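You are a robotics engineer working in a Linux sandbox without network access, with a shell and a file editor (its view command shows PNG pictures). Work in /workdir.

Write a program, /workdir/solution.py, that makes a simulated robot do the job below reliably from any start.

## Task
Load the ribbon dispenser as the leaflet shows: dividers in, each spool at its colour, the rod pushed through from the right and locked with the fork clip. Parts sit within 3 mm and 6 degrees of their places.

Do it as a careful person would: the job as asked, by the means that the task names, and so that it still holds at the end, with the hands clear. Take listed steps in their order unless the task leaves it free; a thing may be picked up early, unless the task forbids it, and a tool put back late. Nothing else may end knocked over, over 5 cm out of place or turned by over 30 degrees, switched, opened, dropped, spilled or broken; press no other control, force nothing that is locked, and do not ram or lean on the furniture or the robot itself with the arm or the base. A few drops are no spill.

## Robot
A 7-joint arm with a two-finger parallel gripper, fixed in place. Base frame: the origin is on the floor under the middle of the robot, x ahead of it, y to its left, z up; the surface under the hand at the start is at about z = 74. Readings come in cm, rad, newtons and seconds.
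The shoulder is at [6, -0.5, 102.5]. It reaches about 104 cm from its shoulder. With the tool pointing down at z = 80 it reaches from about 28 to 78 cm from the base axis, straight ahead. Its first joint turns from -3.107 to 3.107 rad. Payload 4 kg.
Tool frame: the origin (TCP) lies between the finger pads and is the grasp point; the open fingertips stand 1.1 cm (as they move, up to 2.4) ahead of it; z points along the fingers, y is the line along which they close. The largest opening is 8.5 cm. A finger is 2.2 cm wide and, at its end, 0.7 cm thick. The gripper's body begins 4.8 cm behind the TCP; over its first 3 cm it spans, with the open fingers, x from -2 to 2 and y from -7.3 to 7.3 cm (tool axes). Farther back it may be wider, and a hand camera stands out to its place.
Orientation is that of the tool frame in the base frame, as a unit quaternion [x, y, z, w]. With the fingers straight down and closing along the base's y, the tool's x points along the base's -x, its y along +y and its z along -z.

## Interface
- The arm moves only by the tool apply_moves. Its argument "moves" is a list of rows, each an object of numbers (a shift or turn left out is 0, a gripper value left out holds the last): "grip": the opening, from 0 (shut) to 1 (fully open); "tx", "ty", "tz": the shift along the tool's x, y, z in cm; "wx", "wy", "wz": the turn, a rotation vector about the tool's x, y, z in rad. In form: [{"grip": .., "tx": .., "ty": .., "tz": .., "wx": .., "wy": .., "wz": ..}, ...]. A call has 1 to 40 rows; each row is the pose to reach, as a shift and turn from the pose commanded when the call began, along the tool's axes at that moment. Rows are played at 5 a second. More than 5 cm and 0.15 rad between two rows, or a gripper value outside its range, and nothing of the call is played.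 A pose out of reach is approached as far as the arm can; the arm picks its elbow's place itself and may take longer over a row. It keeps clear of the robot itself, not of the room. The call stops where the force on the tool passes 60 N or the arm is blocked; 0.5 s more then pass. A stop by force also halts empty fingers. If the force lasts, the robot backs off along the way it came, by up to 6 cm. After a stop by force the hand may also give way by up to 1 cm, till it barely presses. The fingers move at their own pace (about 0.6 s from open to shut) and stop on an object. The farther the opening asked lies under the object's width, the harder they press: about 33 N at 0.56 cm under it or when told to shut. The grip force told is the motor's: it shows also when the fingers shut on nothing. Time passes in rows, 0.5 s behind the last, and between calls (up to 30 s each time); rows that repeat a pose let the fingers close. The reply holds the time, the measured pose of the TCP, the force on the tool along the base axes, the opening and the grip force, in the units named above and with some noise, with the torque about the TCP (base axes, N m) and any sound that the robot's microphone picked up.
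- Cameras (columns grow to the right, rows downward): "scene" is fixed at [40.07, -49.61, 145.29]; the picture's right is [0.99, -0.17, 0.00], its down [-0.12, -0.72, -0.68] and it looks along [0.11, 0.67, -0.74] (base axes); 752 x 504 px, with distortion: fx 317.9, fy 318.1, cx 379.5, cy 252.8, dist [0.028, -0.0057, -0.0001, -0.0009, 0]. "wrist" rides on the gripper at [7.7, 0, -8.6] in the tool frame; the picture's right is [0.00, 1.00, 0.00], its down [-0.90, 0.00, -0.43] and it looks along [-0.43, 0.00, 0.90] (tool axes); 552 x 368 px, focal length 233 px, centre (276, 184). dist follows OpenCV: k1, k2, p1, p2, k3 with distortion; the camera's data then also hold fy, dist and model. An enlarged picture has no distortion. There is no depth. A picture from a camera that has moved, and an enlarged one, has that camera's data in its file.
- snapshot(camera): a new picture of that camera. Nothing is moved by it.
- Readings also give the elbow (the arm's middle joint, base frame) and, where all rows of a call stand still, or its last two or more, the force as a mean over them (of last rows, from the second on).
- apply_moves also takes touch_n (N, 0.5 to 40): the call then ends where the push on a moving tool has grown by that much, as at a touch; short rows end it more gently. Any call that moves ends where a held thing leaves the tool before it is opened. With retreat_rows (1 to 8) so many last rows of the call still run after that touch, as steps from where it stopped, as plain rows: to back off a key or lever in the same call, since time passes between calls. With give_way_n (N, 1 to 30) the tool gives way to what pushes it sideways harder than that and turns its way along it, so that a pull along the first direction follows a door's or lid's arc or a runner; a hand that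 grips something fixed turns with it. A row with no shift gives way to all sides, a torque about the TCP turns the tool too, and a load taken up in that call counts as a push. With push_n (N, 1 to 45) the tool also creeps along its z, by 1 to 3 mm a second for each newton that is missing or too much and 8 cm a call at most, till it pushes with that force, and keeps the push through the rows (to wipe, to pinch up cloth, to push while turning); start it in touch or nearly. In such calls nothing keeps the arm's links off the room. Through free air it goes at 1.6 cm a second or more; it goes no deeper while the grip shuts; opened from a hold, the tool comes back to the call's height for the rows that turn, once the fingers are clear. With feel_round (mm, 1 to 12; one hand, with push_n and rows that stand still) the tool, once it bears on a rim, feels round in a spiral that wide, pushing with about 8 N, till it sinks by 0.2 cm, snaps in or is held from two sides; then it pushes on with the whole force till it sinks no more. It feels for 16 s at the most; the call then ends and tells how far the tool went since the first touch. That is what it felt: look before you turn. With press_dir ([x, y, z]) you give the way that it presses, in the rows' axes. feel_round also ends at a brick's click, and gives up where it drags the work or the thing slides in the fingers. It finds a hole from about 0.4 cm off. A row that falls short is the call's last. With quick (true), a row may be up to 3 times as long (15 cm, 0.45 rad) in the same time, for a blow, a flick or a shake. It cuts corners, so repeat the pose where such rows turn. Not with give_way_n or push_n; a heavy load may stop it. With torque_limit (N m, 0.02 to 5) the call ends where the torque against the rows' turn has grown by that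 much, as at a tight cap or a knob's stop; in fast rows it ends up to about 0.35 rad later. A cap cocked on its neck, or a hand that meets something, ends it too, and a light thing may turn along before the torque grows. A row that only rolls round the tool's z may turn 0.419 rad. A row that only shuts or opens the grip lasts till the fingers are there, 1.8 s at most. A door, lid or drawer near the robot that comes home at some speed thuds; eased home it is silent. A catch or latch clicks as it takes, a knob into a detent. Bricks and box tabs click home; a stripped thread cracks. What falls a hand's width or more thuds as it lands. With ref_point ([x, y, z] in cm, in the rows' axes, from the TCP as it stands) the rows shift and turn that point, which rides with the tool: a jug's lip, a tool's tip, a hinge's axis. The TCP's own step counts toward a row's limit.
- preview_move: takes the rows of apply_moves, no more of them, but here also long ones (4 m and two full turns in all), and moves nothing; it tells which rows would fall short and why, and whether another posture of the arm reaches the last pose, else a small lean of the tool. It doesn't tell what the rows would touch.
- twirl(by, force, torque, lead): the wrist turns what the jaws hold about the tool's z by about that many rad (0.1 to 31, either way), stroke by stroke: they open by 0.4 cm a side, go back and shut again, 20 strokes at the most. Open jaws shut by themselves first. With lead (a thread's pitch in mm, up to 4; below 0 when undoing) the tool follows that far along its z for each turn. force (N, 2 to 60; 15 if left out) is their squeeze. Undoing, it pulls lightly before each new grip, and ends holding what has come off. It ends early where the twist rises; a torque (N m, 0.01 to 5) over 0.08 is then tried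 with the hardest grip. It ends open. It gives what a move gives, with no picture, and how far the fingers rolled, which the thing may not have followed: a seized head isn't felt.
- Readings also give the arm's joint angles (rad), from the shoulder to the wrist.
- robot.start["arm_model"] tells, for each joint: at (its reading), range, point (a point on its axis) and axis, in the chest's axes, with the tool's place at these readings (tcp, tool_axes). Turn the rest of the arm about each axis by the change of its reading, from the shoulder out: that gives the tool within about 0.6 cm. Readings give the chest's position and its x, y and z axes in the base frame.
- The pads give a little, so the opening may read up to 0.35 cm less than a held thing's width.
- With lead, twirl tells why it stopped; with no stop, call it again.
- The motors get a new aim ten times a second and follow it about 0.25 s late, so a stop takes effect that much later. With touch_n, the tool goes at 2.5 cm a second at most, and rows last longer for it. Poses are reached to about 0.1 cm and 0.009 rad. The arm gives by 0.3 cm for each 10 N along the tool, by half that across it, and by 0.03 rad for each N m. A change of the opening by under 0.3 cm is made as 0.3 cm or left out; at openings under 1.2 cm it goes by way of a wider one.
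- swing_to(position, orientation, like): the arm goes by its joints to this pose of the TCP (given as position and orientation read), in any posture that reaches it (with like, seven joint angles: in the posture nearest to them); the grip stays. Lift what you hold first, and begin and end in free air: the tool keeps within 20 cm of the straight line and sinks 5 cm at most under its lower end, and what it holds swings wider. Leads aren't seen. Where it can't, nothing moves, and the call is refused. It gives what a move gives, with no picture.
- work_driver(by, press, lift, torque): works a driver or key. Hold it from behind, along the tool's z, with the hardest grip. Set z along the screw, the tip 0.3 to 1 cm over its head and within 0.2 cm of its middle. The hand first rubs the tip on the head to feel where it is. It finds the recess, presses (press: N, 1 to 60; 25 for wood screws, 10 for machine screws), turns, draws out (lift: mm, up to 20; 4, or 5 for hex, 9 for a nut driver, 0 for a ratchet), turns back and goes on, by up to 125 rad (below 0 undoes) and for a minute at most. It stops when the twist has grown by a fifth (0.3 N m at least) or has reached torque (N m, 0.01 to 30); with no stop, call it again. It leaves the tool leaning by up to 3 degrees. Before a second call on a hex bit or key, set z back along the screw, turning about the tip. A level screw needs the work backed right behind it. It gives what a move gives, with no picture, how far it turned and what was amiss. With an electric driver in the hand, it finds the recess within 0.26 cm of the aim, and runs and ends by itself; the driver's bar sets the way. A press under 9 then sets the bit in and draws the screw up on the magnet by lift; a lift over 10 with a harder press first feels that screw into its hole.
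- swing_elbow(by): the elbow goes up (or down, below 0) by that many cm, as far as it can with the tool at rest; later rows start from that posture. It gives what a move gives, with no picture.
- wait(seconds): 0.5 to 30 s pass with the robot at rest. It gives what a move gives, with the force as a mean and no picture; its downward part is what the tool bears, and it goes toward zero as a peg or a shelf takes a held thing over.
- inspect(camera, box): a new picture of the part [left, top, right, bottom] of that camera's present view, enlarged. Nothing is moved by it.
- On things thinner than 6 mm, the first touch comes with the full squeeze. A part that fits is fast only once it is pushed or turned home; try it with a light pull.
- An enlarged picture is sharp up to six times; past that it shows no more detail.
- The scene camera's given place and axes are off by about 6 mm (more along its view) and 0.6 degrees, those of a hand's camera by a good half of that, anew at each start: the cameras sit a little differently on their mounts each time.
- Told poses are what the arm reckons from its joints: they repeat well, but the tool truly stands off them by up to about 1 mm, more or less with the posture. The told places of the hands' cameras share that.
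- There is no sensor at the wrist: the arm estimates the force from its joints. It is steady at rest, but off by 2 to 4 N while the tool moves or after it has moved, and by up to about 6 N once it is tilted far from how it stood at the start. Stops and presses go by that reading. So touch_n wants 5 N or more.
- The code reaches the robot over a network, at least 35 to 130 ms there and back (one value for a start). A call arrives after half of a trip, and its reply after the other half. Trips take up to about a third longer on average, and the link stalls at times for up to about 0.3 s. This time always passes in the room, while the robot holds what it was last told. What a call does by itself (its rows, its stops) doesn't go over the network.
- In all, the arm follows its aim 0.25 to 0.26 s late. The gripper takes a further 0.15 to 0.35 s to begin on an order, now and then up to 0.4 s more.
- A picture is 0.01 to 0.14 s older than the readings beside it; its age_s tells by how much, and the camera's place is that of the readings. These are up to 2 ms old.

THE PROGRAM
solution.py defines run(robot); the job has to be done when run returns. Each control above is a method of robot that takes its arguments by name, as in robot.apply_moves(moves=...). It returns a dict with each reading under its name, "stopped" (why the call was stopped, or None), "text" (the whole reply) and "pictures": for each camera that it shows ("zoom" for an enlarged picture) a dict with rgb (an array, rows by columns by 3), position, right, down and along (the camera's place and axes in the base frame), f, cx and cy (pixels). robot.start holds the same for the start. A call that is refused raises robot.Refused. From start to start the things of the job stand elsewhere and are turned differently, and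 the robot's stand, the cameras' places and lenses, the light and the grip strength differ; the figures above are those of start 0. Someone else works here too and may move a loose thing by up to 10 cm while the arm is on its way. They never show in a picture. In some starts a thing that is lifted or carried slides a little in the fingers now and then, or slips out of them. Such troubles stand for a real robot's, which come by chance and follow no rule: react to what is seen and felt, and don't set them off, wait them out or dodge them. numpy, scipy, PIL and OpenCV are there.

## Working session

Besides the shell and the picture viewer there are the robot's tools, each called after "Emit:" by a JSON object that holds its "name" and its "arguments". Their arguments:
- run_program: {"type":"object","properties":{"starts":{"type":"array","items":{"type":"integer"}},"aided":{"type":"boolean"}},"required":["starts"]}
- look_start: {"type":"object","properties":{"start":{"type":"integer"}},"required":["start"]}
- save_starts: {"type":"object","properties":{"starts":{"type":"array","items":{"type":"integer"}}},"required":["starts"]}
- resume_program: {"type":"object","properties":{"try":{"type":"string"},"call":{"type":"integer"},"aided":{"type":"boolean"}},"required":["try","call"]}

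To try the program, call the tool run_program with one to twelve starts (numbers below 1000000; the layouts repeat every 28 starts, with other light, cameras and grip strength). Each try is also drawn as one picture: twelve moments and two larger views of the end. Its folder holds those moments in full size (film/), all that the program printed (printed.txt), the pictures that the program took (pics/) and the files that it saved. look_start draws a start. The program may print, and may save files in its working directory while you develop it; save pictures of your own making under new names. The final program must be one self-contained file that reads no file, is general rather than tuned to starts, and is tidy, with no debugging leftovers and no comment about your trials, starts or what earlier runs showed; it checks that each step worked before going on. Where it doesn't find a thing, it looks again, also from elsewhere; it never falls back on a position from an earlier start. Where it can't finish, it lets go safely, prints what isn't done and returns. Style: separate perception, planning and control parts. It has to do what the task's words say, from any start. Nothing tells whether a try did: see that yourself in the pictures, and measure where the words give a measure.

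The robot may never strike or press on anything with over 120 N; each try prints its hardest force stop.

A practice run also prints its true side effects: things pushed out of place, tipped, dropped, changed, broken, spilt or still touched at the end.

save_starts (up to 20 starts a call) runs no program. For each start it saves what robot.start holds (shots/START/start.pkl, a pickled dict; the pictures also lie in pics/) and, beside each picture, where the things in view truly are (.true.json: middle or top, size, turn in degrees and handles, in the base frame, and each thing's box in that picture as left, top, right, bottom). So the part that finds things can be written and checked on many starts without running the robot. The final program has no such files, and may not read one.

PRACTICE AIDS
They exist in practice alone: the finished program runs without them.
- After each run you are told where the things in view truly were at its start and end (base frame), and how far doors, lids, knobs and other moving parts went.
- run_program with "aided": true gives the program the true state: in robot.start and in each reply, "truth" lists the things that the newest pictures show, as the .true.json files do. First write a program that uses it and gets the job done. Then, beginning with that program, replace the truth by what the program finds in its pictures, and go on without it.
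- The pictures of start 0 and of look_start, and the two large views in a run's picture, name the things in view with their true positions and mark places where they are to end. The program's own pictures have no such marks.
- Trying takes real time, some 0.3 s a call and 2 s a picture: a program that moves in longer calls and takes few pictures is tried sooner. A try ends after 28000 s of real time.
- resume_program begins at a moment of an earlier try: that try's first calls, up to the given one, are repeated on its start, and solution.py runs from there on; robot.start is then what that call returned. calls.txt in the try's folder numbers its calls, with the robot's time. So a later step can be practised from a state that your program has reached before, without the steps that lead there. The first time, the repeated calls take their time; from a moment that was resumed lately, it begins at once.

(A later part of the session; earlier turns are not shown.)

```bash
cd /workdir && cat src/c_views.py src/d_fit.py
```

```text
# --------------------------------------------------------------------------
# Perception, part 1: pictures of the hand's camera and the tones in them
# --------------------------------------------------------------------------

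CAMERA_MOUNT = pose(np.array([[0, 1, 0], [-0.9023, 0, -0.4311], [-0.4311, 0, 0.9023]]).T,
                    (7.7, 0, -8.6))
WOOD_RGB = np.array([190, 150, 95]) / 255
# tone: (hue from, hue to, saturation from, saturation to), under a light that shows WOOD_RGB
CHROMA = {"red": (-9, 10, 0.5, 2), "orange": (11, 38, 0.48, 2), "yellow": (41, 66, 0.54, 2),
          "green": (85, 165, 0.3, 2), "blue": (195, 250, 0.4, 2), "pink": (-50, -3, 0.2, 0.6),
          "wood": (22, 52, 0.31, 0.68)}
VAGUE_TONES = ("mixed", "metal")


def ramp(x, zero, one):
    return np.clip((x - zero) / (one - zero), 0, 1)


def wood_gains(rgb):
    """Channel gains that give the table, which fills most of the picture, its usual colour."""
    pixels = cv2.blur(rgb[:220], (5, 5)).reshape(-1, 3) / 255
    red, green, blue = pixels.T
    woody = (red > 0.25) & (blue < 0.85 * red) & (blue > 0.2 * red) & (green > 1.08 * blue)
    if woody.mean() < 0.1:
        return np.ones(3)
    unclipped = woody & (red <= max(0.93, np.percentile(red[woody], 10)))
    gains = np.median(WOOD_RGB / WOOD_RGB[1] * green[unclipped, None] / pixels[unclipped], axis=0)
    return gains * WOOD_RGB[1] / np.median(green[woody])


def edge_directions(image, faint):
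    """Two layers that tell the direction of the edge at each pixel, whichever side is brighter."""
    gx, gy = (np.atleast_3d(cv2.Sobel(image, cv2.CV_32F, k, 1 - k, scale=1 / 8)) for k in (1, 0))
    xx, yy, xy = (gx * gx).sum(2), (gy * gy).sum(2), (gx * gy).sum(2)
    return np.dstack([xx - yy, 2 * xy]) / (xx + yy + faint ** 2)[..., None]


class View:
    """One picture, with the places of the camera and of the hand when it was taken."""

    def __init__(self, image, focal, centre, tool, width, mount):
        self.image, self.focal, self.centre = image, focal, np.asarray(centre, float)
        self.tool, self.width, self.camera = tool, width, tool @ mount
        self.size = np.array(image.shape[1::-1])
        self._tones = {}

    @property
    def eye(self):
        return self.camera[:3, 3]

    @property
    def hand(self):
        return fingers_shape(self.width), self.tool

    def project(self, points):
        p = place(inv(self.camera), points)
        return self.centre + self.focal * p[..., :2] / np.maximum(p[..., 2:], 0.1)

    def shows(self, pixels, border=3):
        return np.all((pixels > border) & (pixels < self.size - 1 - border), axis=-1)

    def at_height(self, pixel, z):
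        """The point at height z that is seen in this pixel."""
        ray = self.camera[:3, :3] @ np.r_[(pixel - self.centre) / self.focal, 1]
        return self.eye + ray * (z - self.eye[2]) / min(ray[2], -0.05)

    def pixels_per_cm(self, point):
        return self.focal / max(place(inv(self.camera), point)[2], 1.0)

    def reduced(self, factor):
        if factor > 0.9:
            return self
        image = cv2.resize(self.image, None, fx=factor, fy=factor, interpolation=cv2.INTER_AREA)
        return View(image, self.focal * factor, (self.centre + 0.5) * factor - 0.5,
                    self.tool, self.width, inv(self.tool) @ self.camera)

    @cached_property
    def shades(self):
        """The picture on a scale on which edges count alike in light and in shade."""
        return np.sqrt(cv2.GaussianBlur(self.image, (0, 0), 0.7) + 0.02)

    @cached_property
    def hsv(self):
        return cv2.split(cv2.cvtColor(cv2.GaussianBlur(self.image, (0, 0), 0.7), cv2.COLOR_RGB2HSV))

    @cached_property
    def grain(self):
        return edge_directions(self.shades, 0.025)

    def tone(self, name):
        """How much each pixel looks like this tone, from 0 to 1."""
        if name not in self._tones:
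            self._tones[name] = self._likeness(name).astype(np.float32)
        return self._tones[name]

    def _likeness(self, name):
        hue, saturation, value = self.hsv
        if name in CHROMA:
            first, last, least, most = CHROMA[name]
            off = np.abs((hue - (first + last) / 2 + 180) % 360 - 180) - (last - first) / 2
            like = (ramp(off, 2.5, -2.5) * ramp(saturation, least - 0.05, least + 0.05)
                    * ramp(saturation, most + 0.05, most - 0.05) * ramp(value, 0.1, 0.2))
            if name == "orange":  # redder and richer than wood, which itself grows so in the shade
                warmth = (saturation - 0.5) / 0.1 + (35 - hue) / 4
                return like * ramp(warmth - 3 * ramp(value, 0.72, 0.5), 0.9, 1.7)
            return like * (1 - self.tone("orange")) if name == "wood" else like
        plain = ramp(saturation * ramp(value, 0.05, 0.3), 0.42, 0.3)
        if name == "black":
            return plain * ramp(value, 0.52, 0.34)
        if name in ("grey", "dark"):
            return ramp(saturation, 0.32, 0.22) * ramp(value, 0.1, 0.2) * ramp(value, 0.95, 0.8)
        if name == "white":
            return ramp(saturation, 0.38, 0.28) * ramp(value, 0.45, 0.65)
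        return 1 - self.tone("wood")

    def paint(self, shape, T, canvas=None, origin=(0, 0), value=lambda solid: 1):
        """Draw a placed shape's solids, the far ones first."""
        canvas = np.zeros(self.image.shape[:2], np.uint8) if canvas is None else canvas
        eye = place(inv(T), self.eye)
        for solid in sorted(shape.solids, key=lambda s: -abs(s.middle[2] - eye[2])):
            pixels = np.clip(self.project(place(T, solid.corners)) - origin, -2000, 2000)
            hull = cv2.convexHull(np.round(pixels * 8).astype(np.int32))
            cv2.fillConvexPoly(canvas, hull, value(solid), shift=3)
        return canvas

    def sample(self, layer, pixels):
        pixels = pixels.astype(np.float32)
        return cv2.remap(layer, pixels[..., 0], pixels[..., 1], cv2.INTER_LINEAR,
                         borderMode=cv2.BORDER_REPLICATE)

    def unhidden(self, points, hiders):
        """Which of the points lie in the picture, clear of the hand and the placed shapes?"""
        seen = self.shows(self.project(points))
        for shape, T in [self.hand, *hiders]:
            if seen.any():
                back = inv(T)
                seen[seen] = ~shape.blocks(place(back, points[seen]), place(back, self.eye))
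        return seen


# --------------------------------------------------------------------------
# Perception, part 2: fitting a shape's edges to pictures
# --------------------------------------------------------------------------

class Trace:
    """The visible edges of a placed shape in one view, and the steps of shade across them."""

    def __init__(self, view, shape, T, hiders, most=500):
        self.view = view
        towards = place(inv(T), view.eye) - shape.point
        first, second = (np.sum(n * towards, 1) > 0 for n in (shape.n1, shape.n2))
        outline = (first != second) & shape.convex
        drawn = np.where(shape.sharp, first | second | (~shape.convex & (shape.tone != "line")), outline)
        index = np.flatnonzero(drawn & view.shows(view.project(place(T, shape.point))))
        index = index[np.random.default_rng(0).permutation(len(index))[:2 * most]]
        lifted = place(T, shape.point[index] + 0.04 * shape.away[index])
        index = index[view.unhidden(lifted, [(shape, T), *hiders])][:most]
        self.points, self.outline, self.tone = place(T, shape.point[index]), outline[index], shape.tone[index]
        self.pixels = view.project(self.points)
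        along, away = (view.project(place(T, shape.point[index] + 0.01 * d[index])) - self.pixels
                       for d in (shape.along, shape.away))
        self.normal = unit(along)[:, ::-1] * (1, -1)
        self.normal[np.sum(self.normal * away, 1) < 0] *= -1

    def __len__(self):
        return len(self.points)

    def slopes(self, frame):
        """Pixels that each edge moves for a small shift and turn of the shape in this frame."""
        R = self.view.camera[:3, :3]
        p = (self.points - self.view.eye) @ R
        pull = np.c_[self.normal, -np.sum(self.normal * p[:, :2], 1) / p[:, 2]]
        pull = (pull * self.view.focal / p[:, 2:]) @ R.T @ frame[:3, :3]
        return np.c_[pull, np.cross(place(inv(frame), self.points), pull)]

    def steps(self, reach, count):
        """Offsets and strengths of the clearest steps within reach pixels of each edge."""
        offsets = np.arange(-reach - 3, reach + 4)
        line = self.pixels[:, None] + offsets[:, None] * self.normal[:, None]
        aside = self.normal[:, None, ::-1] * (1, -1)
        shades = sum(self.view.sample(self.view.shades, line + k * aside) for k in (-2, 0, 2)) / 3
        rise = np.linalg.norm(shades[:, 2:] - shades[:, :-2], axis=2)[:, 1:-1]
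        before, middle, after = rise[:, :-2], rise[:, 1:-1], rise[:, 2:]
        peak = (middle > before) & (middle >= after) & self.view.shows(line[:, 3:-3], 1)
        where = offsets[3:-3] + (after - before) / np.maximum(4 * middle - 2 * (before + after), 1e-6) * peak
        strength = peak * middle ** 2 / (middle ** 2 + 0.05 ** 2)
        for tone in set(self.tone[self.outline]) - set(VAGUE_TONES):
            rows = self.outline & (self.tone == tone)
            likeness = self.view.sample(self.view.tone(tone), line[rows])
            strength[rows] *= (0.4 + 0.6 * likeness[:, :-6]) * (1 - 0.25 * likeness[:, 6:])
        best = np.argsort(-strength, axis=1)[:, :count]
        return np.take_along_axis(where, best, 1), np.take_along_axis(strength, best, 1)


def search_steps(slopes, where, strength, reach):
    """The motion, within -1 to 1 on each axis, that lays most edges on steps."""
    rng = np.random.default_rng(0)
    grid, rows = np.arange(-reach, reach + 0.5, 0.5), np.arange(len(slopes))
    size = np.sqrt(np.mean(slopes ** 2, axis=0))
    trials = rng.uniform(-1, 1, (2500, len(size))) * rng.uniform(0.3, 1, (2500, 1)) ** 0.5
    for blur in np.geomspace(max(reach / 8, 1.5), 1.0, 5):
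        table = np.max(strength[..., None] * np.exp(-0.5 * ((grid - where[..., None]) / blur) ** 2), axis=1)
        columns = np.clip(np.round((trials @ slopes.T + reach) * 2), 0, len(grid) - 1).astype(int)
        score = table[rows, columns].mean(1) * (1 - 0.04 * np.sum(trials ** 2, 1))
        leaders = trials[np.argsort(-score)[:40]]
        scatter = np.minimum(0.8 * blur / np.maximum(size, 1e-6), 0.25)
        trials = np.clip(np.repeat(leaders, 25, 0) + rng.normal(size=(1000, len(size))) * scatter, -1, 1)
        trials[::25] = leaders
    return leaders[0] * (size > 0)


def settle_steps(slopes, where, strength, so_far):
    """A robust least squares motion onto the nearest steps, held back by what was known."""
    motion, rows = np.zeros(slopes.shape[1]), np.arange(len(slopes))
    for blur in (2.0, 1.5, 1.2, 1.0, 0.8, 0.8):
        pull = strength * np.exp(-0.5 * ((where - (slopes @ motion)[:, None]) / blur) ** 2)
        best = pull.argmax(1)
        weighted = slopes * pull[rows, best, None] / 4
        motion = np.linalg.solve(weighted.T @ slopes + np.eye(len(motion)),
                                 weighted.T @ where[rows, best] - so_far)
    return motion


def leeway(x, y, z, about_x, about_y, about_z):
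    """How far a pose may be off along (cm) and about (degrees) the axes of a frame."""
    return np.r_[x, y, z, np.radians([about_x, about_y, about_z])]


@dataclass
class Fit:
    pose: np.ndarray
    edges: float = 0.0
    tones: float = 0.0
    seen: float = 0.0

    @property
    def quality(self):
        return self.edges * self.tones


def judge(shape, T, views, hiders=()):
    """How well do the outline and the tones of a placed shape agree with the views?"""
    hits, likeness, areas, whole = [], [], [], 1e-6
    for view in views:
        trace = Trace(view, shape, T, hiders)
        if trace.outline.any():
            where, strength = trace.steps(4, 3)
            blur = max(1.2, 0.04 * view.pixels_per_cm(T[:3, 3]))
            hits += list(np.max(strength * np.exp(-0.5 * (where / blur) ** 2), axis=1)[trace.outline])
        eye = place(inv(T), view.eye)
        area = np.sum(unit(eye - shape.skin) * shape.skin_normal, 1)
        lifted = shape.skin + 0.03 * shape.skin_normal
        front = (area > 0) & ~np.isin(shape.skin_tone, VAGUE_TONES)
        front[front] = ~shape.blocks(lifted[front], eye)
        whole += area[front].sum()
        front[front] = view.unhidden(place(T, lifted[front]), hiders)
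        for tone in set(shape.skin_tone[front]):
            rows = front & (shape.skin_tone == tone)
            likeness += list(view.sample(view.tone(tone), view.project(place(T, shape.skin[rows]))[None])[0])
            areas += list(area[rows])
    if len(hits) < 8 or len(areas) < 3:
        return Fit(T)
    return Fit(T, float(np.mean(hits)), float(np.average(likeness, weights=areas)), sum(areas) / whole)


def fit_shape(shape, T, views, slack, hiders=(), frame=None):
    """Move a placed shape onto its edges in the views, within a slack about its middle or a frame."""
    frame = T @ shift(*shape.middle) if frame is None else frame
    local, so_far = inv(frame) @ T, np.zeros(6)
    for share in (1.0, 0.3, 0, 0):
        traces = [t for t in (Trace(v, shape, frame @ local, hiders, 250 if share else 500)
                              for v in views) if len(t)]
        if sum(map(len, traces)) < 12:
            return Fit(T)
        slopes = np.vstack([t.slopes(frame) for t in traces]) * slack
        reach = int(np.clip(share * np.percentile(np.linalg.norm(slopes, axis=1), 90) + 3, 5, 70))
        where, strength = map(np.vstack, zip(*(t.steps(reach, 7) for t in traces)))
        if share:
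            motion = share * search_steps(share * slopes, where, strength, reach)
        else:
            motion = settle_steps(slopes, where, strength, so_far)
        frame, so_far = frame @ nudge(motion * slack), so_far + motion
    return judge(shape, frame @ local, views, hiders)


def calibrate_mount(mount, dispenser, views, hiders, pad_views):
    """The camera's true place on the hand, from the dispenser seen from several sides and the pads."""
    slack = np.r_[leeway(0.3, 0.3, 0.3, 0.5, 0.5, 0.5), leeway(0.5, 0.5, 0.1, 0.15, 0.15, 2)]
    so_far = np.zeros(12)
    for reach in (20, 6, 5, 5):
        parts = []
        for view in views + pad_views:
            view.camera = view.tool @ mount
            pads = view in pad_views
            shape, T = (pads_shape(view.width), view.tool) if pads else (DISPENSER, dispenser)
            trace = Trace(view, shape, T, () if pads else hiders)
            if len(trace):
                slopes = np.c_[-trace.slopes(view.camera), trace.slopes(dispenser) * (not pads)] * slack
                parts.append((slopes, *trace.steps(reach, 7)))
        slopes, where, strength = map(np.vstack, zip(*parts))
        if reach > 10:
            motion = search_steps(slopes, where, strength, reach)
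        else:
            motion = settle_steps(slopes, where, strength, so_far)
        so_far += motion
        mount, dispenser = mount @ nudge((motion * slack)[:6]), dispenser @ nudge((motion * slack)[6:])
    return mount, dispenser
```

```bash
cd /workdir && cat src/e_find.py
```

```text
# --------------------------------------------------------------------------
# Perception, part 3: finding things
# --------------------------------------------------------------------------

ON_TABLE = leeway(0.8, 0.8, 0.05, 0, 0, 5)
NEAR_BY = leeway(0.5, 0.5, 0.1, 0, 0, 2)
FREE = leeway(0.7, 0.7, 0.7, 12, 12, 12)
SLACK_IN_HAND = {"divider": leeway(0.15, 0.08, 0.15, 1.5, 1, 1.5), "spool": leeway(0.6, 0.08, 0.8, 0, 10, 3),
                 "rod": leeway(0.5, 0.08, 0.6, 0.7, 7, 1.5), "clip": leeway(0.6, 0.08, 0.6, 2, 10, 2)}
SLACK_IN_SEAT = {"divider": leeway(0.1, 0.15, 0.5, 6, 3, 2), "spool": leeway(0.1, 0.15, 0.5, 5, 0, 3),
                 "rod": leeway(0.04, 0.6, 0.04, 0.2, 0, 0.2), "clip": leeway(0.06, 0.06, 0.8, 1, 1, 1)}
LEAST_EDGES = 0.33
FINEST_SCALE = 36  # pixels per cm


def is_convincing(fit):
    return fit.edges > 0.3 and fit.tones > 0.55


def slack_of(part, along, degrees):
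    """The leeway of a part, which has none about the axis of a round one."""
    swing = degrees * min(4 / part.shape.radius, 1)
    return leeway(along, along, along, swing, 0 if part.kind in ("spool", "rod") else degrees, swing)


def surround(thing, margin):
    """The corners of a box round a thing."""
    return place(thing.pose, list(product(*zip(thing.shape.low - margin, thing.shape.high + margin))))


def facing_like(T, earlier):
    """A pose or its half turn, whichever lies nearer to an earlier one."""
    return T if earlier is None or T[:3, 0] @ earlier[:3, 0] > 0 else T @ turn(EZ, 180)


def cover(view, placed, margin=0.0, tone=None):
    """The pixels of the hand and of the placed shapes, or of what in them may pass for a tone."""
    def may_pass(solid):
        return int(tone is None or solid.tone in (tone, "print") or (solid.tone, tone) == ("dark", "black"))

    canvas = view.paint(*view.hand)
    canvas = cv2.dilate(canvas, np.ones((3, 3), np.uint8), iterations=int(view.focal / 80))
    things = np.zeros_like(canvas)
    for shape, T in placed:
        things |= view.paint(shape, T, value=may_pass)
    grow = int(margin * view.focal / max(view.eye[2] - TABLE_Z, 5))
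    return (canvas | cv2.dilate(things, np.ones((2 * grow + 1, 2 * grow + 1), np.uint8))) > 0


def blobs(view, tone, explained, least_width):
    """Middles and areas (cm2 at table height) of the unexplained patches of a tone."""
    scale = view.focal / max(view.eye[2] - TABLE_Z, 5)
    mask = ((view.tone(tone) > 0.5) & ~explained).astype(np.uint8)
    disc = cv2.getStructuringElement(cv2.MORPH_ELLIPSE, (max(int(least_width * scale), 2),) * 2)
    mask = cv2.morphologyEx(mask, cv2.MORPH_OPEN, disc)
    _, labels = cv2.connectedComponents(cv2.dilate(mask, np.ones((int(scale) | 1,) * 2, np.uint8)))
    found = []
    for label in range(1, labels.max() + 1):
        rows, columns = np.nonzero((labels == label) & (mask > 0))
        found.append((np.array([columns.mean(), rows.mean()]), len(rows) / scale ** 2))
    return found


def sightings(views, tone, explained, least_width):
    """Points in the room, with areas, where the views show patches of a tone."""
    found = []
    layers = [cv2.blur(v.tone(tone) * ~hidden, (5, 5)) for v, hidden in zip(views, explained)]
    for view, hidden in zip(views, explained):
        for pixel, area in blobs(view, tone, hidden, least_width):
            points = np.array([view.at_height(pixel, TABLE_Z + h) for h in np.arange(0.3, 9, 0.3)])
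            votes = 0.3 * np.exp(-(points[:, 2] - TABLE_Z) / 4)
            for other, layer in zip(views, layers):
                if other is not view:
                    votes += other.sample(layer, other.project(points)[None])[0]
            weights = np.maximum(votes - 0.8 * votes.max(), 0)
            found.append((np.average(points, axis=0, weights=weights), area))
    found.sort(key=lambda sighting: -sighting[1])
    return [s for k, s in enumerate(found)
            if all(np.linalg.norm((s[0] - t[0])[:2]) > 3 for t in found[:k])]


class Matcher:
    """Slides the outline of a shape over one view, near a point of the room."""

    def __init__(self, view, tone, near, around, hidden, pixels_per_cm):
        self.view = view = view.reduced(pixels_per_cm / view.pixels_per_cm(near))
        self.tone, self.scale = tone, view.pixels_per_cm(near)
        self.around = int(around * self.scale)
        layers = np.dstack([view.tone(tone) - 0.4, view.grain])
        layers[cv2.resize(hidden.astype(np.uint8), tuple(view.size), interpolation=cv2.INTER_NEAREST) > 0] = 0
        self.border = self.around + int(25 * self.scale)
        self.layers = np.pad(layers, [(self.border,) * 2] * 2 + [(0, 0)])

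    def best(self, shape, T):
        """The score of the best slide, and the pixel where it puts the shape's middle."""
        ring = max(int(0.7 * self.scale), 2)
        pixels = self.view.project(place(T, shape.corners))
        first, last = np.floor(pixels.min(0)).astype(int) - ring - 1, np.ceil(pixels.max(0)).astype(int) + ring + 2
        (left, top), (right, bottom) = first + self.border - self.around, last + self.border + self.around
        if min(left, top) < 0 or right > self.layers.shape[1] or bottom > self.layers.shape[0]:
            return -1.0, pixels.mean(0)
        canvas = self.view.paint(shape, T, np.zeros((last - first)[::-1], np.uint8), first,
                                 lambda solid: 1 if solid.tone == "metal" else 2)
        inside = (canvas == 2).astype(np.uint8)
        outside = (cv2.dilate(inside, np.ones((2 * ring + 1,) * 2, np.uint8)) > 0) & (canvas == 0)
        outline = edge_directions(cv2.GaussianBlur((canvas > 0).astype(np.float32), (0, 0), 0.7), 0.2)
        pattern = np.dstack([inside / max(inside.sum(), 1) - 0.7 * outside / max(outside.sum(), 1),
                             outline / np.linalg.norm(outline, axis=2).sum()])
        scores = cv2.matchTemplate(self.layers[top:bottom, left:right], pattern.astype(np.float32), cv2.TM_CCORR)
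        _, score, _, corner = cv2.minMaxLoc(scores)
        return score, self.view.project(place(T, shape.middle)) + corner - self.around


def find_fixture(shape, views, placed, on_bench):
    """Where a thing of this shape stands on the table, among the patches that are not yet explained."""
    guesses = []
    for view in views:
        hidden = cover(view, placed, 0.3)
        for pixel, area in blobs(view, "mixed", hidden, 1.0):
            near = view.at_height(pixel, TABLE_Z + 1)
            if area > 15 and on_bench(near):
                matcher = Matcher(view, "mixed", near, min(3 + area / 25, 16), hidden, 3.0)
                for yaw in range(0, 180, 5):
                    T = shift(near[0], near[1], TABLE_Z) @ turn(EZ, yaw)
                    middle = place(T, shape.middle)
                    score, pixel = matcher.best(shape, T)
                    guesses.append((score, moved(T, matcher.view.at_height(pixel, middle[2]) - middle)))
    guesses = [T for _, T in sorted(guesses, key=lambda guess: -guess[0]) if on_bench(T[:3, 3])]
    fits = [fit_shape(shape, T, views, ON_TABLE, placed) for T in distinct(shape, guesses, 4, 1.5)]
    return max(fits, key=lambda fit: fit.edges * min(fit.seen, 0.5), default=Fit(None))


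def gap_between(shape, T, U):
    """How far the corners of a shape in one pose lie from those in the other."""
    corners = shape.corners[::max(len(shape.corners) // 80, 1)]
    return np.linalg.norm(place(T, corners)[:, None] - place(U, shape.corners), axis=2).min(1).max()


def distinct(shape, poses, count, apart):
    kept = []
    for T in poses:
        if all(gap_between(shape, T, U) > apart for U in kept):
            kept.append(T)
            if len(kept) == count:
                break
    return kept


def crossing(views, pixels, fallback):
    """The point nearest to the rays through these pixels."""
    A, b = 1e-3 * np.eye(3), 1e-3 * fallback
    for view, pixel in zip(views, pixels):
        ray = unit(view.at_height(pixel, TABLE_Z) - view.eye)
        across = np.eye(3) - np.outer(ray, ray)
        A, b = A + across, b + across @ view.eye
    return np.linalg.solve(A, b)


def find_loose(shape, tone, attitudes, views, near, placed):
    """The pose of a part that lies in any of the attitudes with its patch of tone near a point."""
    matchers = [Matcher(view, tone, near, 2.5, cover(view, []), 5.0) for view in views]
    patch = np.mean([solid.middle for solid in shape.solids if solid.tone != "metal"], axis=0)
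    guesses = []
    for R in attitudes:
        T = moved(R, near - place(R, patch))
        scores, pixels = zip(*(matcher.best(shape, T) for matcher in matchers))
        middle = place(T, shape.middle)
        middle_seen = crossing([matcher.view for matcher in matchers], pixels, middle)
        miss = max(np.linalg.norm(m.view.project(middle_seen) - p) / m.scale for m, p in zip(matchers, pixels))
        guesses.append((np.mean(scores) - 0.3 * miss, moved(T, middle_seen - middle)))
    guesses = [T for _, T in sorted(guesses, key=lambda guess: -guess[0])]
    slack = FREE * np.r_[1, 1, 1, [min(4 / shape.radius, 1)] * 3]
    fits = [fit_shape(shape, T, views, slack, placed) for T in distinct(shape, guesses, 6, 0.9)]
    best = max(fits, key=lambda fit: fit.quality * min(fit.seen, 0.6) + min(clearance(shape, fit.pose, placed) + 0.3, 0))
    again = fit_shape(shape, best.pose, views, slack / 2, placed)
    return max(best, again, key=lambda fit: fit.quality)


def find_seated(part, seats, views, placed):
    """The pose of a part that sits in one of the seats."""
    def likeness(T):
        points = place(T, part.shape.skin[part.shape.skin_tone == part.tone])
        return np.prod([view.sample(view.tone(part.tone), view.project(points)[None]).mean() for view in views])

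    likely = [T for T in sorted(seats, key=likeness, reverse=True)[:4] if likeness(T) > 0.05]
    fits = [fit_shape(part.shape, T, views, slack_of(part, 0.6, 6), placed) for T in likely]
    return max(fits, key=lambda fit: fit.quality, default=Fit(None))


def dot_votes(views, dispenser, rows):
    """For each bay and colour, how well the bay's dots in these rows show that colour."""
    votes = np.zeros((len(BAY_Y), len(COLOURS)))
    for view, (x, z) in product(views, rows):
        points = place(dispenser, [(x, y, z) for y in BAY_Y])
        seen = view.unhidden(points, [(DISPENSER, dispenser)])
        for k, colour in enumerate(COLOURS):
            votes[:, k] += seen * view.sample(view.tone(colour), view.project(points)[None])[0]
    return votes


def dots_shown(views, dispenser):
    """How well the views show dots on what this pose makes the dispenser's front."""
    return dot_votes(views, dispenser, FRONT_DOTS).sum()


def bay_colours(views, dispenser):
    """The colour of each bay, or None if its dots do not tell."""
    votes = dot_votes(views, dispenser, FRONT_DOTS + FLOOR_DOTS)
    bays, colours = linear_sum_assignment(-votes)
    return [COLOURS[k] for k in colours] if np.sum(votes[bays, colours] > 1) >= len(bays) - 1 else None


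def find_backdrop(views):
    """The leaflet that stands at the back, as a slab that leans away from its foot."""
    for view in views:
        count, labels = cv2.connectedComponents((view.tone("mixed") > 0.5).astype(np.uint8))
        for label in sorted(set(labels[0]) - {0}, key=lambda k: -np.sum(labels == k))[:1]:
            patch = labels == label
            columns = np.flatnonzero(patch[0])
            if len(columns) > 60 and view.tone("white")[patch].mean() > 0.2:
                feet = np.array([view.at_height(np.array([c, patch[:, c].argmin()]), TABLE_Z)
                                 for c in columns])
                x = np.percentile(feet[:, 0], 60)
                ends = feet[np.abs(feet[:, 0] - x) < 1.5, 1]
                if len(ends) > 40:
                    side = np.array([(-0.3, 0), (20, 0), (20, 32), (15, 32)]) + (x, TABLE_Z)
                    return Shape([prism(side, 1, ends.min() - 1, ends.max() + 1, "print")], step=2.0)
    return None


def bare_table(views, on_bench):
    """The points of the table, a cm apart, that one of the views shows as plain wood."""
    points = np.array([p for p in product(range(25, 90), range(-60, 61), [TABLE_Z]) if on_bench(p)])
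    return points[np.any([view.unhidden(points, [])
                          & (view.sample(view.tone("wood"), view.project(points)[None])[0] > 0.5)
                          for view in views], axis=0)]


def facing(normal, spin):
    """A pose whose y is the normal, spun about it."""
    y = unit(normal)
    x = unit(np.cross(y, EZ)) if abs(y[2]) < 0.999 else EX
    return pose(np.c_[x, y, np.cross(x, y)]) @ turn(EY, spin)


def directions(elevation, count, sweep=360):
    e, a = np.radians(elevation), np.radians(np.arange(count) * sweep / count)
    return list(np.c_[np.cos(e) * np.cos(a), np.cos(e) * np.sin(a), np.full(count, np.sin(e))])


def attitudes(kind):
    """The ways a part may lie: first those on a level top, then those leaning on something."""
    if kind == "rod":
        return [[facing(d, 0) for e in slopes for d in directions(e, 90)]
                for slopes in ((-3,), (-26, -18, -10, -3, 5, 13, 21, 29))]
    edgeways = directions(0, 12, 180)
    leaning = directions(70, 8) + directions(50, 12) + directions(25, 14)
    if kind == "spool":
        return [[facing(d, 0) for d in [EZ] + edgeways + leaning]]
    return [[facing(EZ, spin) for spin in range(0, 360, 10)],
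            [facing(d, spin) for d in [EZ] + edgeways + leaning for spin in range(0, 360, 20)]]
```

```bash
cd /workdir && cat src/f_scene.py src/g_plan.py
```

```text
# --------------------------------------------------------------------------
# What is known of the bench
# --------------------------------------------------------------------------

HOME_WITHIN = {"divider": 0.45, "spool": 0.45, "rod": 0.25, "clip": 0.3}


class Setback(Exception):
    """A step did not go as planned; the bench has to be looked over again."""


@dataclass(eq=False)
class Thing:
    name: str
    kind: str
    shape: Shape
    tone: str = "mixed"
    pose: np.ndarray = None

    @property
    def middle(self):
        return place(self.pose, self.shape.middle)


class Scene:
    def __init__(self):
        self.dispenser = Thing("dispenser", "fixture", DISPENSER)
        self.rack = Thing("divider rest", "fixture", RACK)
        self.spool_rest = Thing("spool rest", "fixture", SPOOL_REST)
        self.rod_rest = Thing("rod rest", "fixture", ROD_REST)
        self.leaflet = Thing("leaflet", "fixture", None)
        self.dividers = [Thing("divider", "divider", DIVIDER, "black") for _ in SLOT_Y]
        self.spools = {c: Thing(c + " spool", "spool", SPOOLS[c], c) for c in COLOURS}
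        self.rod = Thing("rod", "rod", ROD, "black")
        self.clip = Thing("clip", "clip", CLIP, "orange")
        self.fixtures = [self.dispenser, self.rack, self.spool_rest, self.rod_rest]
        self.parts = [*self.dividers, *self.spools.values(), self.rod, self.clip]
        self.bay_colours = None
        self.in_hand = None
        self.bare_spots = np.zeros((0, 3))

    def placed(self, *but):
        return [(thing.shape, thing.pose) for thing in [*self.fixtures, self.leaflet, *self.parts]
                if thing.pose is not None and thing not in but]

    def missing(self):
        return [part for part in self.parts if part.pose is None and part is not self.in_hand]

    @property
    def floor(self):
        """The height above which the hand and its load are clear of everything on the bench."""
        return 1.5 + max([place(T, shape.corners)[:, 2].max() for shape, T in self.placed(self.leaflet)]
                         + [TABLE_Z + WALL_TOP])

    def on_bench(self, point):
        """Does a point lie ahead of the robot, within its reach and in front of the leaflet?"""
        back = np.inf if self.leaflet.pose is None else self.leaflet.shape.low[0]
        return 25 < point[0] < back and np.hypot(*point[:2]) < 88

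    def rod_seat(self, back=0.0):
        return self.dispenser.pose @ shift(0, -WALL_OUT - back, HOLE_Z)

    def clip_seat(self, above=0.0):
        return self.dispenser.pose @ shift(0, CLIP_Y, FLOOR_Z + CLIP_BLADE + above)

    def homes(self, part):
        """The seats in the dispenser in which a part may end."""
        if self.dispenser.pose is None or self.bay_colours is None:
            return []
        if part.kind == "divider":
            return [self.dispenser.pose @ shift(0, y, FLOOR_Z) for y in SLOT_Y]
        if part.kind == "spool":
            return [self.dispenser.pose @ shift(0, BAY_Y[self.bay_colours.index(part.tone)], SPOOL_SEAT_Z)]
        return [self.rod_seat() if part is self.rod else self.clip_seat()]

    def is_home(self, part):
        return any(sits_in(part, seat, HOME_WITHIN[part.kind], 7) for seat in self.homes(part))

    def is_done(self):
        return all(self.is_home(part) for part in self.parts)

    def vacant(self, seats, part):
        """Those of the seats that no other part of this kind sits in."""
        return [seat for seat in seats if not any(sits_in(other, seat, 1.3, 15) for other in self.parts
                                                  if other.kind == part.kind and other is not part)]

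    def seats(self, fixture, part):
        """The vacant poses in which a part may be found in a fixture."""
        local = []
        if fixture is self.dispenser:
            local = {"divider": [shift(0, y, FLOOR_Z) for y in SLOT_Y],
                     "spool": [shift(0, y, SPOOL_SEAT_Z) for y in BAY_Y],
                     "rod": [shift(0, -WALL_OUT - back, HOLE_Z) for back in np.arange(0, 13, 0.8)],
                     "clip": [shift(0, CLIP_Y, FLOOR_Z + CLIP_BLADE + above) for above in (0, 1, 2)]}[part.kind]
        elif (fixture, part.kind) == (self.rack, "divider"):
            local = [shift(x, y, REST_FLOOR) for y in RACK_Y for x in (0, -1, 1)]
        elif (fixture, part.kind) == (self.spool_rest, "spool"):
            local = [shift(0, y, SPOOL_REST_Z) for y in np.arange(-12.8, 13, 0.8)]
        elif (fixture, part.kind) == (self.rod_rest, "rod"):
            local = [turn(EZ, a) @ shift(0, y, ROD_REST_Z) for a in (0, 180) for y in (-7, -8, -9)]
        return self.vacant([fixture.pose @ T for T in local], part)

    def move(self, fixture, T):
        """Take a new pose for a fixture, and with it for the parts at home in it. Returns the change."""
        change = np.eye(4) if fixture.pose is None else T @ inv(fixture.pose)
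        for part in self.parts:
            if fixture is self.dispenser and self.is_home(part):
                part.pose = change @ part.pose
        fixture.pose = T
        return change

    def in_dispenser(self, part):
        x, y, z = place(inv(self.dispenser.pose), part.middle)
        return abs(x) < 3.5 and abs(y) < 9


def sits_in(part, seat, within, degrees):
    """Does a part lie in this seat, whichever way round it may do so?"""
    if part.pose is None:
        return False
    T = inv(seat) @ part.pose
    axes = [1] if part.kind in ("spool", "rod") else [1, 2]
    return (np.linalg.norm(place(T, part.shape.middle) - part.shape.middle) < within
            and all(abs(T[k, k]) > np.cos(np.radians(degrees)) for k in axes)
            and {"spool": 1, "rod": T[1, 1]}.get(part.kind, T[2, 2]) > 0)


def rod_entered(scene):
    """How far the rod's tip stands in the dispenser's first hole, or None if it is elsewhere."""
    if scene.rod.pose is not None:
        T = inv(scene.dispenser.pose) @ scene.rod.pose
        if T[1, 1] > 0.9:
            outside = (-WALL_OUT - T[1, 3]) / T[1, 1]
            x, _, z = place(T, (0, outside, 0))
            if np.hypot(x, z - HOLE_Z) < 0.6 and -1 < outside < ROD_LENGTH - 0.3:
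                return ROD_LENGTH - outside
    return None


def clip_entered(scene):
    """How far the clip stands above its seat with its prongs in the guide, or None."""
    if scene.clip.pose is not None:
        T = inv(scene.clip_seat()) @ scene.clip.pose
        x, y, z = place(T, (0, 0, -CLIP_BLADE))
        if T[2, 2] > 0.96 and abs(x) < 0.4 and abs(y) < 0.3 and z + CLIP_BLADE < GUIDE_TOP - FLOOR_Z - 0.15:
            return z + CLIP_BLADE
    return None


# --------------------------------------------------------------------------
# Planning: reach, routes, grasps and places to put things
# --------------------------------------------------------------------------

SHOULDER = np.array([6.0, -0.5, 102.5])
UPPER_ARM, FOREARM, HAND_LENGTH = 42.1, 31.45, 30.95
HAND_DOWN = turn(EX, 180)  # fingers down, camera on the side of +x
OPEN = 8.5


def posture(T):
    """The easiest joint angles with the elbow upright for a tool pose, and their strain.

    The strain is 0 at ease, and infinite out of reach or beyond the end of a joint.
    """
    wrist = place(T, (0, 0, -HAND_LENGTH)) - SHOULDER
    span = np.linalg.norm(wrist)
    if not 28 < span < 72.3:
        return None, np.inf
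    swing = np.arctan2(wrist[1], wrist[0])
    lean = np.arccos(wrist[2] / span) - np.arccos((UPPER_ARM ** 2 + span ** 2 - FOREARM ** 2) / (2 * UPPER_ARM * span))
    bend = np.arccos((span ** 2 - UPPER_ARM ** 2 - FOREARM ** 2) / (2 * UPPER_ARM * FOREARM))
    R = (Rotation.from_euler("ZY", [swing, lean + bend]).as_matrix().T @ T[:3, :3]) * (-1, -1, 1)
    options = []
    for side in (1, -1):
        roll, twist = -np.arctan2(side * R[1, 2], side * R[0, 2]), -np.arctan2(side * R[2, 1], -side * R[2, 0])
        flex = side * np.arccos(np.clip(R[2, 2], -1, 1))
        shares = [(1.0 - bend) / 0.7, (abs(roll) - 1.1) / 1.0, min(0.5 - flex, 0.4) / 0.5,
                  (abs(flex) - 1.6) / 0.35, (abs(twist) - 1.9) / 0.95]
        options.append((np.array([swing, lean, 0, bend, roll, flex, twist]),
                        np.inf if max(shares) > 1 else float(np.sum(np.maximum(shares, 0) ** 2))))
    return min(options, key=lambda option: option[1])


def strain(T):
    return posture(T)[1]


def lean_and_twist(T):
    """A tool's lean from the vertical as a rotation vector, and its twist about the vertical."""
    axis = np.cross(-EZ, T[:3, 2])
    lean = unit(axis) * np.radians(angle_between(-EZ, T[:3, 2]))
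    twist = heading(Rotation.from_rotvec(-lean).apply(T[:3, 0]))
    outward = heading(place(T, (0, 0, -HAND_LENGTH)) - SHOULDER)
    return lean, outward + (twist - outward + 180) % 360 - 180


def between(start, goal):
    """Tool poses from one to the other that never twist the wrist across the end of its range."""
    (lean_a, twist_a), (lean_b, twist_b) = lean_and_twist(start), lean_and_twist(goal)
    count = 1 + int(max(np.linalg.norm(goal[:3, 3] - start[:3, 3]) / 4.2,
                        (np.radians(abs(twist_b - twist_a)) + np.linalg.norm(lean_b - lean_a)) / 0.14))
    return [nudge(np.r_[start[:3, 3] + s * (goal - start)[:3, 3], lean_a + s * (lean_b - lean_a)])
            @ turn(EZ, twist_a + s * (twist_b - twist_a)) @ HAND_DOWN for s in np.linspace(0, 1, count + 1)]


def lowest(T, load=None):
    """The height of the lowest point of the hand and of what it holds."""
    points = [fingers_shape(0).corners, fingers_shape(OPEN).corners, hand_body_shape().corners]
    if load is not None:
        points.append(load)
    return place(T, np.vstack(points))[:, 2].min()


def route(start, goal, floor, load=None):
    """Poses that lead up, across with everything above the floor, and down to the goal."""
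    start, end = (raised(T, max(floor - lowest(T, load), 0)) for T in (start, goal))
    return [raised(T, max(floor - lowest(T, load), 0)) for T in between(start, end)] + [goal]


def overlooks():
    """Tool poses, in pairs, from which the camera sees the whole bench."""
    R = turn(EY, -15) @ HAND_DOWN
    return [moved(R, (x, y, TABLE_Z + 46) - place(R, CAMERA_MOUNT[:3, 3]))
            for x, y in ((61, -14), (50, 14), (50, -20), (62, 20), (46, -6), (64, 6))]


def ring_of_vantages(point, floor):
    """Tool poses from which the camera sees a point from three sides."""
    outward = turn(EZ, heading(point - SHOULDER))
    return [vantage(point, 21, floor, like=outward @ turn(EY, -tilt) @ turn(EZ, twist) @ HAND_DOWN)
            for tilt, twist in ((8, 85), (25, 0), (8, -85))]


def vantage(point, distance, floor, load=None, like=None, aside=0.0):
    """A tool pose from which the camera sees a point just above the fingertips."""
    sight = CAMERA_MOUNT @ turn(EX, 7) @ shift(aside, 0, distance)
    outward = turn(EZ, heading(point - SHOULDER))
    options = [(0.0, like)] if like is not None else []
    options += [(0.5 + abs(tilt - 18) / 40, outward @ turn(EY, -tilt) @ HAND_DOWN) for tilt in range(-12, 43, 6)]
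    poses = []
    for cost, R in options:
        T = pose(R[:3, :3], point - R[:3, :3] @ sight[:3, 3])
        T = raised(T, max(floor - lowest(T, load), 0))
        poses.append((cost + 0.6 * strain(T), T))
    cost, T = min(poses, key=lambda option: option[0])
    if cost == np.inf:
        raise Setback("no place to look from")
    return T


@dataclass(eq=False)
class Grasp:
    tool: np.ndarray  # in the part's frame
    width: float
    opening: float
    cost: float
    to_seat: bool = True


def pinch(point, approach, closing, width, depth):
    """The tool pose that has a point on the pads' middle line, so far behind the fingertips."""
    R = np.c_[np.cross(closing, approach), closing, approach]
    return pose(R, point - R[:, 2] * (finger_reach(width) - depth))


def slanted_pinch(z, far_face, slant, width):
    """Pads on the sides of a flat part, slanted out of its plane, down to its far face."""
    T = pinch(np.array([0, 0, z]), turn(EX, slant)[:3, :3] @ -EZ, EX, width, 0)
    into, tip = np.sign(slant) * EY, finger_reach(width)
    low_side = np.sign(T[:3, 0] @ into) * min((90 - abs(slant)) / 35, 1)
    T = T @ shift(-0.95 * low_side, 0, 0.15)
    corners = place(T, [(x, 0, tip - back) for x, back in mirrored([(0.8, 0), (1.09, 0.3)])])
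    return moved(T, into * (far_face - (corners @ into).max()))


def grasps_of(kind):
    """The ways to hold a part, apart from those that its symmetries give."""
    def about(axis, degrees):
        return turn(axis, degrees)[:3, :3] @ -EZ

    def both(angles):
        return sorted({s * a for a in angles for s in (-1, 1)})

    if kind == "divider":
        return ([Grasp(pinch(np.array([0, 0, 4.6]), about(EY, a), EY, 0.37, depth), 0.37, opening,
                       abs(a) / 40 + cost, abs(a) < 50)
                 for a in both((0, 8, 14, 20, 28, 40, 60, 85))
                 for depth, opening, cost in ((0.9, 1.7, 0), (0.3, 1.3, 1))]
                + [Grasp(slanted_pinch(4.35, 0.14, a, 2.36), 2.36, 3.5, 1.5 + abs(abs(a) - 45) / 30, abs(a) < 60)
                   for a in both((35, 45, 55, 70, 90))]
                + [Grasp(slanted_pinch(0.85, 0.14, a, 5.8), 5.8, 7.0, 4, False) for a in both((70, 90))]
                + [Grasp(pinch(np.array([x, 0, z]), about(EY, a), EY, 0.37, 0.3), 0.37, 1.4, 4, False)
                   for x, z, angles in ((2.2, 1, (60, 90, 135, 180)), (-2.2, 1, (-60, -90, -135, 180)),
                                        (0, 0.7, (150, 180, -150))) for a in angles])
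    if kind == "spool":
        return ([Grasp(pinch(np.zeros(3), about(EX, a), EX, 4.9, 0.5 + abs(a) / 50), 4.9, opening,
                       abs(a) / 15 + cost, a == 0)
                 for a in both((0, 15, 30)) for opening, cost in ((6.8, 0), (5.7, 0.5))]
                + [Grasp(slanted_pinch(0, 0.9, a, 4.9), 4.9, opening, 2 + abs(abs(a) - 45) / 30 + cost, False)
                   for a in both((35, 45, 55, 70, 90)) for opening, cost in ((6.8, 0), (5.7, 0.5))])
    if kind == "rod":
        return ([Grasp(pinch(np.array([0, -1.6, 0]), about(EX, 18), -EX, 2.36, 0.45), 2.36, 4.0, 0)]
                + [Grasp(pinch(np.array([0, y, 0]), about(EX, a), s * EX, width, 0.4), width, width + 1.3,
                         2 + abs(a) / 20 + y / 10, False)
                   for y, width in ((-1.25, 2.36), (2.5, 1.0), (6, 1.0), (9, 1.0))
                   for a in both((0, 20)) for s in (-1, 1)])
    return ([Grasp(slanted_pinch(0.8, 0.5, a, 2.94), 2.94, opening, abs(abs(a) - 45) / 20 + cost, abs(a) < 62)
             for a in both((35, 45, 52, 60, 75, 90)) for opening, cost in ((4.4, 0), (3.6, 0.6))]
            + [Grasp(slanted_pinch(z, 0.15, a, 2.94), 2.94, 4.0, 3, False) for z in (-1, -3) for a in both((70, 90))]
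            + [Grasp(pinch(np.array([0, 0, 0.9]), about(EY, a), EY, 1.16, 0.4), 1.16, 2.4, 2.5 + abs(a) / 40, abs(a) < 50)
               for a in both((0, 20, 45, 70, 90))])


def symmetries(kind):
    """The turns that leave a part looking the same."""
    flips = [np.eye(4)] if kind == "rod" else [np.eye(4), turn(EZ, 180)]
    rolls = range(0, 360, 10) if kind in ("rod", "spool") else [0]
    return [turn(EY, roll) @ flip for roll in rolls for flip in flips]


@dataclass(eq=False)
class Target:
    """A place for a part, which it enters from so far off along a way."""
    pose: np.ndarray
    way: np.ndarray
    standoff: float
    fixture: Thing = None
    is_final: bool = False
    cost: float = 0.0


@dataclass
class Plan:
    pick: np.ndarray
    grasp: Grasp
    target: Target


def pose_cost(T):
    lean = angle_between(T[:3, 2], -EZ)
    return np.inf if lean > 65 else strain(T) + (lean / 40) ** 2


def hand_room(T, widths, placed):
    """The least gap that the fingers, at these openings, and the hand's body keep."""
    return min([clearance(fingers_shape(width), T, placed, 0.6) for width in widths]
               + [clearance(hand_body_shape(), T, placed, 1.3) - 0.7])


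def pick_cost(scene, part, T, grasp):
    """What it costs to come down on a part at this tool pose; infinite if the hand has no room."""
    others = scene.placed(part)
    lifted = [(part.shape, raised(part.pose, 0.1))]
    if strain(raised(T, 9)) == np.inf or hand_room(T, [grasp.width], others) < -0.08:
        return np.inf
    room = min(hand_room(raised(T, h), [grasp.opening], others + lifted) for h in (0.15, 1.2, 3, 6))
    return np.inf if room < 0.08 else 2 * (0.6 - room)


def place_cost(scene, part, T, grasp, target):
    """What it costs to bring the hand to this tool pose along the target's way, and off it."""
    others = scene.placed(part)
    far = moved(T, target.way * target.standoff)
    if max(strain(raised(far, 6)), strain(raised(T, 6))) == np.inf:
        return np.inf
    room = hand_room(T, [grasp.width, release_opening(grasp)], others)
    for U in (moved(T, target.way * 1.5), (T + far) / 2, far, raised(far, 4), raised(T, 2), raised(T, 5)):
        if room > -0.08:
            room = min(room, hand_room(U, [release_opening(grasp)], others))
    return np.inf if room <= -0.08 else strain(far) + 2 * (0.6 - room)


def release_opening(grasp):
    return min(grasp.opening, grasp.width + 1.1)


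def cheapest(options, true_cost, patience=60):
    """Of (rough cost, option) pairs, the option that costs least once the rest of its cost is added."""
    best, choice = np.inf, None
    for k, (cost, option) in enumerate(sorted((o for o in options if o[0] < np.inf), key=lambda o: o[0])):
        if cost >= best or (choice is not None and k > patience):
            break
        cost += true_cost(option)
        if cost < best:
            best, choice = cost, option
    return best, choice


def plan_place(scene, part, grasp, targets):
    """The best target for a part in this grasp: (cost, (target, turn of the part in it))."""
    options = [(target.cost + pose_cost(target.pose @ turned @ grasp.tool), (target, turned))
               for target in targets if grasp.to_seat or not target.is_final
               for turned in symmetries(part.kind)
               if (target.pose @ turned @ grasp.tool)[2, 2] < -0.4]
    return cheapest(options, lambda o: place_cost(scene, part, o[0].pose @ o[1] @ grasp.tool, grasp, o[0]), 6)


def plan_pick(scene, part, onward_cost):
    """The best way to take a part, given what each grasp costs afterwards: (tool pose, grasp)."""
    P = facing(part.pose[:3, 1], 0) if part.kind in ("rod", "spool") else part.pose
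    P = pose(P[:3, :3], part.pose[:3, 3])
    tools = [(P @ turned @ grasp.tool, grasp) for grasp in grasps_of(part.kind) for turned in symmetries(part.kind)]
    options = [(grasp.cost + pose_cost(T), (T, grasp)) for T, grasp in tools if T[2, 2] < -0.4]
    onward_cost = lru_cache(maxsize=None)(onward_cost)

    def rest_of_cost(option):
        onward = onward_cost(option[1])
        return onward + pick_cost(scene, part, *option) if onward < np.inf else np.inf

    return cheapest(options, rest_of_cost, 25)[1]


def plan_transfer(scene, part, targets):
    places = {}

    def onward_cost(grasp):
        cost, places[grasp] = plan_place(scene, part, grasp, targets)
        return cost

    pick = plan_pick(scene, part, onward_cost)
    return pick and Plan(*pick, places[pick[1]][0])


def free_spot(scene, part, offsets):
    """A point of the table, near the middle of the bench, with room at these offsets from it."""
    spots = scene.bare_spots
    for shape, T in scene.placed(part):
        spots = spots[shape.depth(place(inv(T), spots + EZ * 0.5)) > 1]
    if not len(spots):
        return None
    grid = np.round(spots[:, :2] - spots[:, :2].min(0)).astype(int) + 1
    bare = np.zeros(grid.max(0) + 2, bool)
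    bare[tuple(grid.T)] = True
    room = ndimage.distance_transform_edt(bare)
    least = np.min([ndimage.map_coordinates(room, (grid + offset[:2]).T, order=0) for offset in offsets], axis=0)
    score = np.minimum(least, 8) - 0.12 * np.abs(np.hypot(*spots[:, :2].T) - 57)
    score -= 0.04 * np.linalg.norm(spots - scene.dispenser.pose[:3, 3], axis=1)
    return spots[score.argmax()] if least[score.argmax()] > 3 else None


def table_targets(scene, part, upright=False):
    """Places on the bare table from which a part is easy to take in the grasp that seats it."""
    lying = {"rod": shift(0, -7, KNOB_RADIUS - 0.03) @ turn(EX, -2.4),
             "clip": shift(0, 0, 0.58) @ turn(EX, 85.5),
             "divider": shift(0, 2.6, 0.185) @ turn(EX, 90),
             "spool": shift(z=SPOOL_RADIUS) if upright else shift(z=SPOOL_HALF) @ turn(EX, 90)}[part.kind]
    targets = []
    for degrees in (0, 25, -25, 50, -50):
        if part is scene.rod:
            R = turn(EZ, heading(scene.dispenser.pose[:3, 0]) + degrees)
            spot = free_spot(scene, part, [R[:3, 1] * y for y in (-9, -4, 0, 5, 10)])
        else:
            spot = free_spot(scene, part, [np.zeros(3)])
            R = None if spot is None else turn(EZ, heading(spot - SHOULDER) + degrees - 90)
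        if spot is not None:
            targets.append(Target(shift(*spot) @ R @ lying, EZ, 2.0, cost=abs(degrees) / 50))
    return targets


def stopovers(scene, part):
    """Lists of places, best first, where a part can be set down to be taken in a new grasp."""
    rest = {"divider": scene.rack, "spool": scene.spool_rest}.get(part.kind)
    if rest is not None and rest.pose is not None:
        others = scene.placed(part, rest)
        yield [Target(T, EZ, 2.5, rest) for T in scene.seats(rest, part)[::3]
               if clearance(part.shape, raised(T, 1.5), others, 1.8) > 1.5]
    if part.kind == "spool":
        yield table_targets(scene, part, upright=True)
    yield table_targets(scene, part)


def final_targets(scene, part):
    """The seat in the dispenser that a part goes to next."""
    seat = scene.vacant(scene.homes(part), part)[:1]
    if part is scene.rod:
        return [Target(T, -T[:3, 1], ROD_LENGTH + 1.5, scene.dispenser, True) for T in seat]
    standoff = {"divider": 3.5, "spool": 6.5, "clip": 5.3}[part.kind]
    return [Target(T, EZ, standoff, scene.dispenser, True) for T in seat]


def due_parts(scene):
    """The parts that may go in next, in the leaflet's order; one that lies in the way comes first."""
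    waiting = [part for part in scene.parts if not scene.is_home(part)]
    return sorted((part for part in waiting if part.kind == waiting[0].kind),
                  key=lambda part: part.pose is None or not scene.in_dispenser(part))


def plan_next(scene):
    """The part to take next, and how."""
    due = due_parts(scene)
    found = [part for part in due if part.pose is not None]
    for part in found:
        for targets in chain([final_targets(scene, part)], stopovers(scene, part)):
            plan = plan_transfer(scene, part, targets)
            if plan:
                return part, plan
    raise Setback(f"the {due[0].name} " + ("cannot be reached" if found else "was not found"))


def plan_put(scene, part, grasp, to_seat):
    """Where the held part goes, as it sits in the fingers: a target, turned the way it goes in."""
    first = [final_targets(scene, part)] if to_seat and part in due_parts(scene) else []
    for targets in chain(first, stopovers(scene, part)):
        _, choice = plan_place(scene, part, grasp, targets)
        if choice:
            target, turned = choice
            return replace(target, pose=target.pose @ turned)
    raise Setback(f"there is no room for the {part.name}")


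def plan_press(scene):
    """The tool pose that has the shut fingertips on the clip's head."""
    head = place(scene.clip.pose, (0, 0, CLIP_HEAD))
    tools = [pinch(head, -EZ, side * scene.dispenser.pose[:3, k], 0, 0) for k in (0, 1) for side in (-1, 1)]
    return min(tools, key=lambda T: strain(T) + strain(raised(T, 6)))
```

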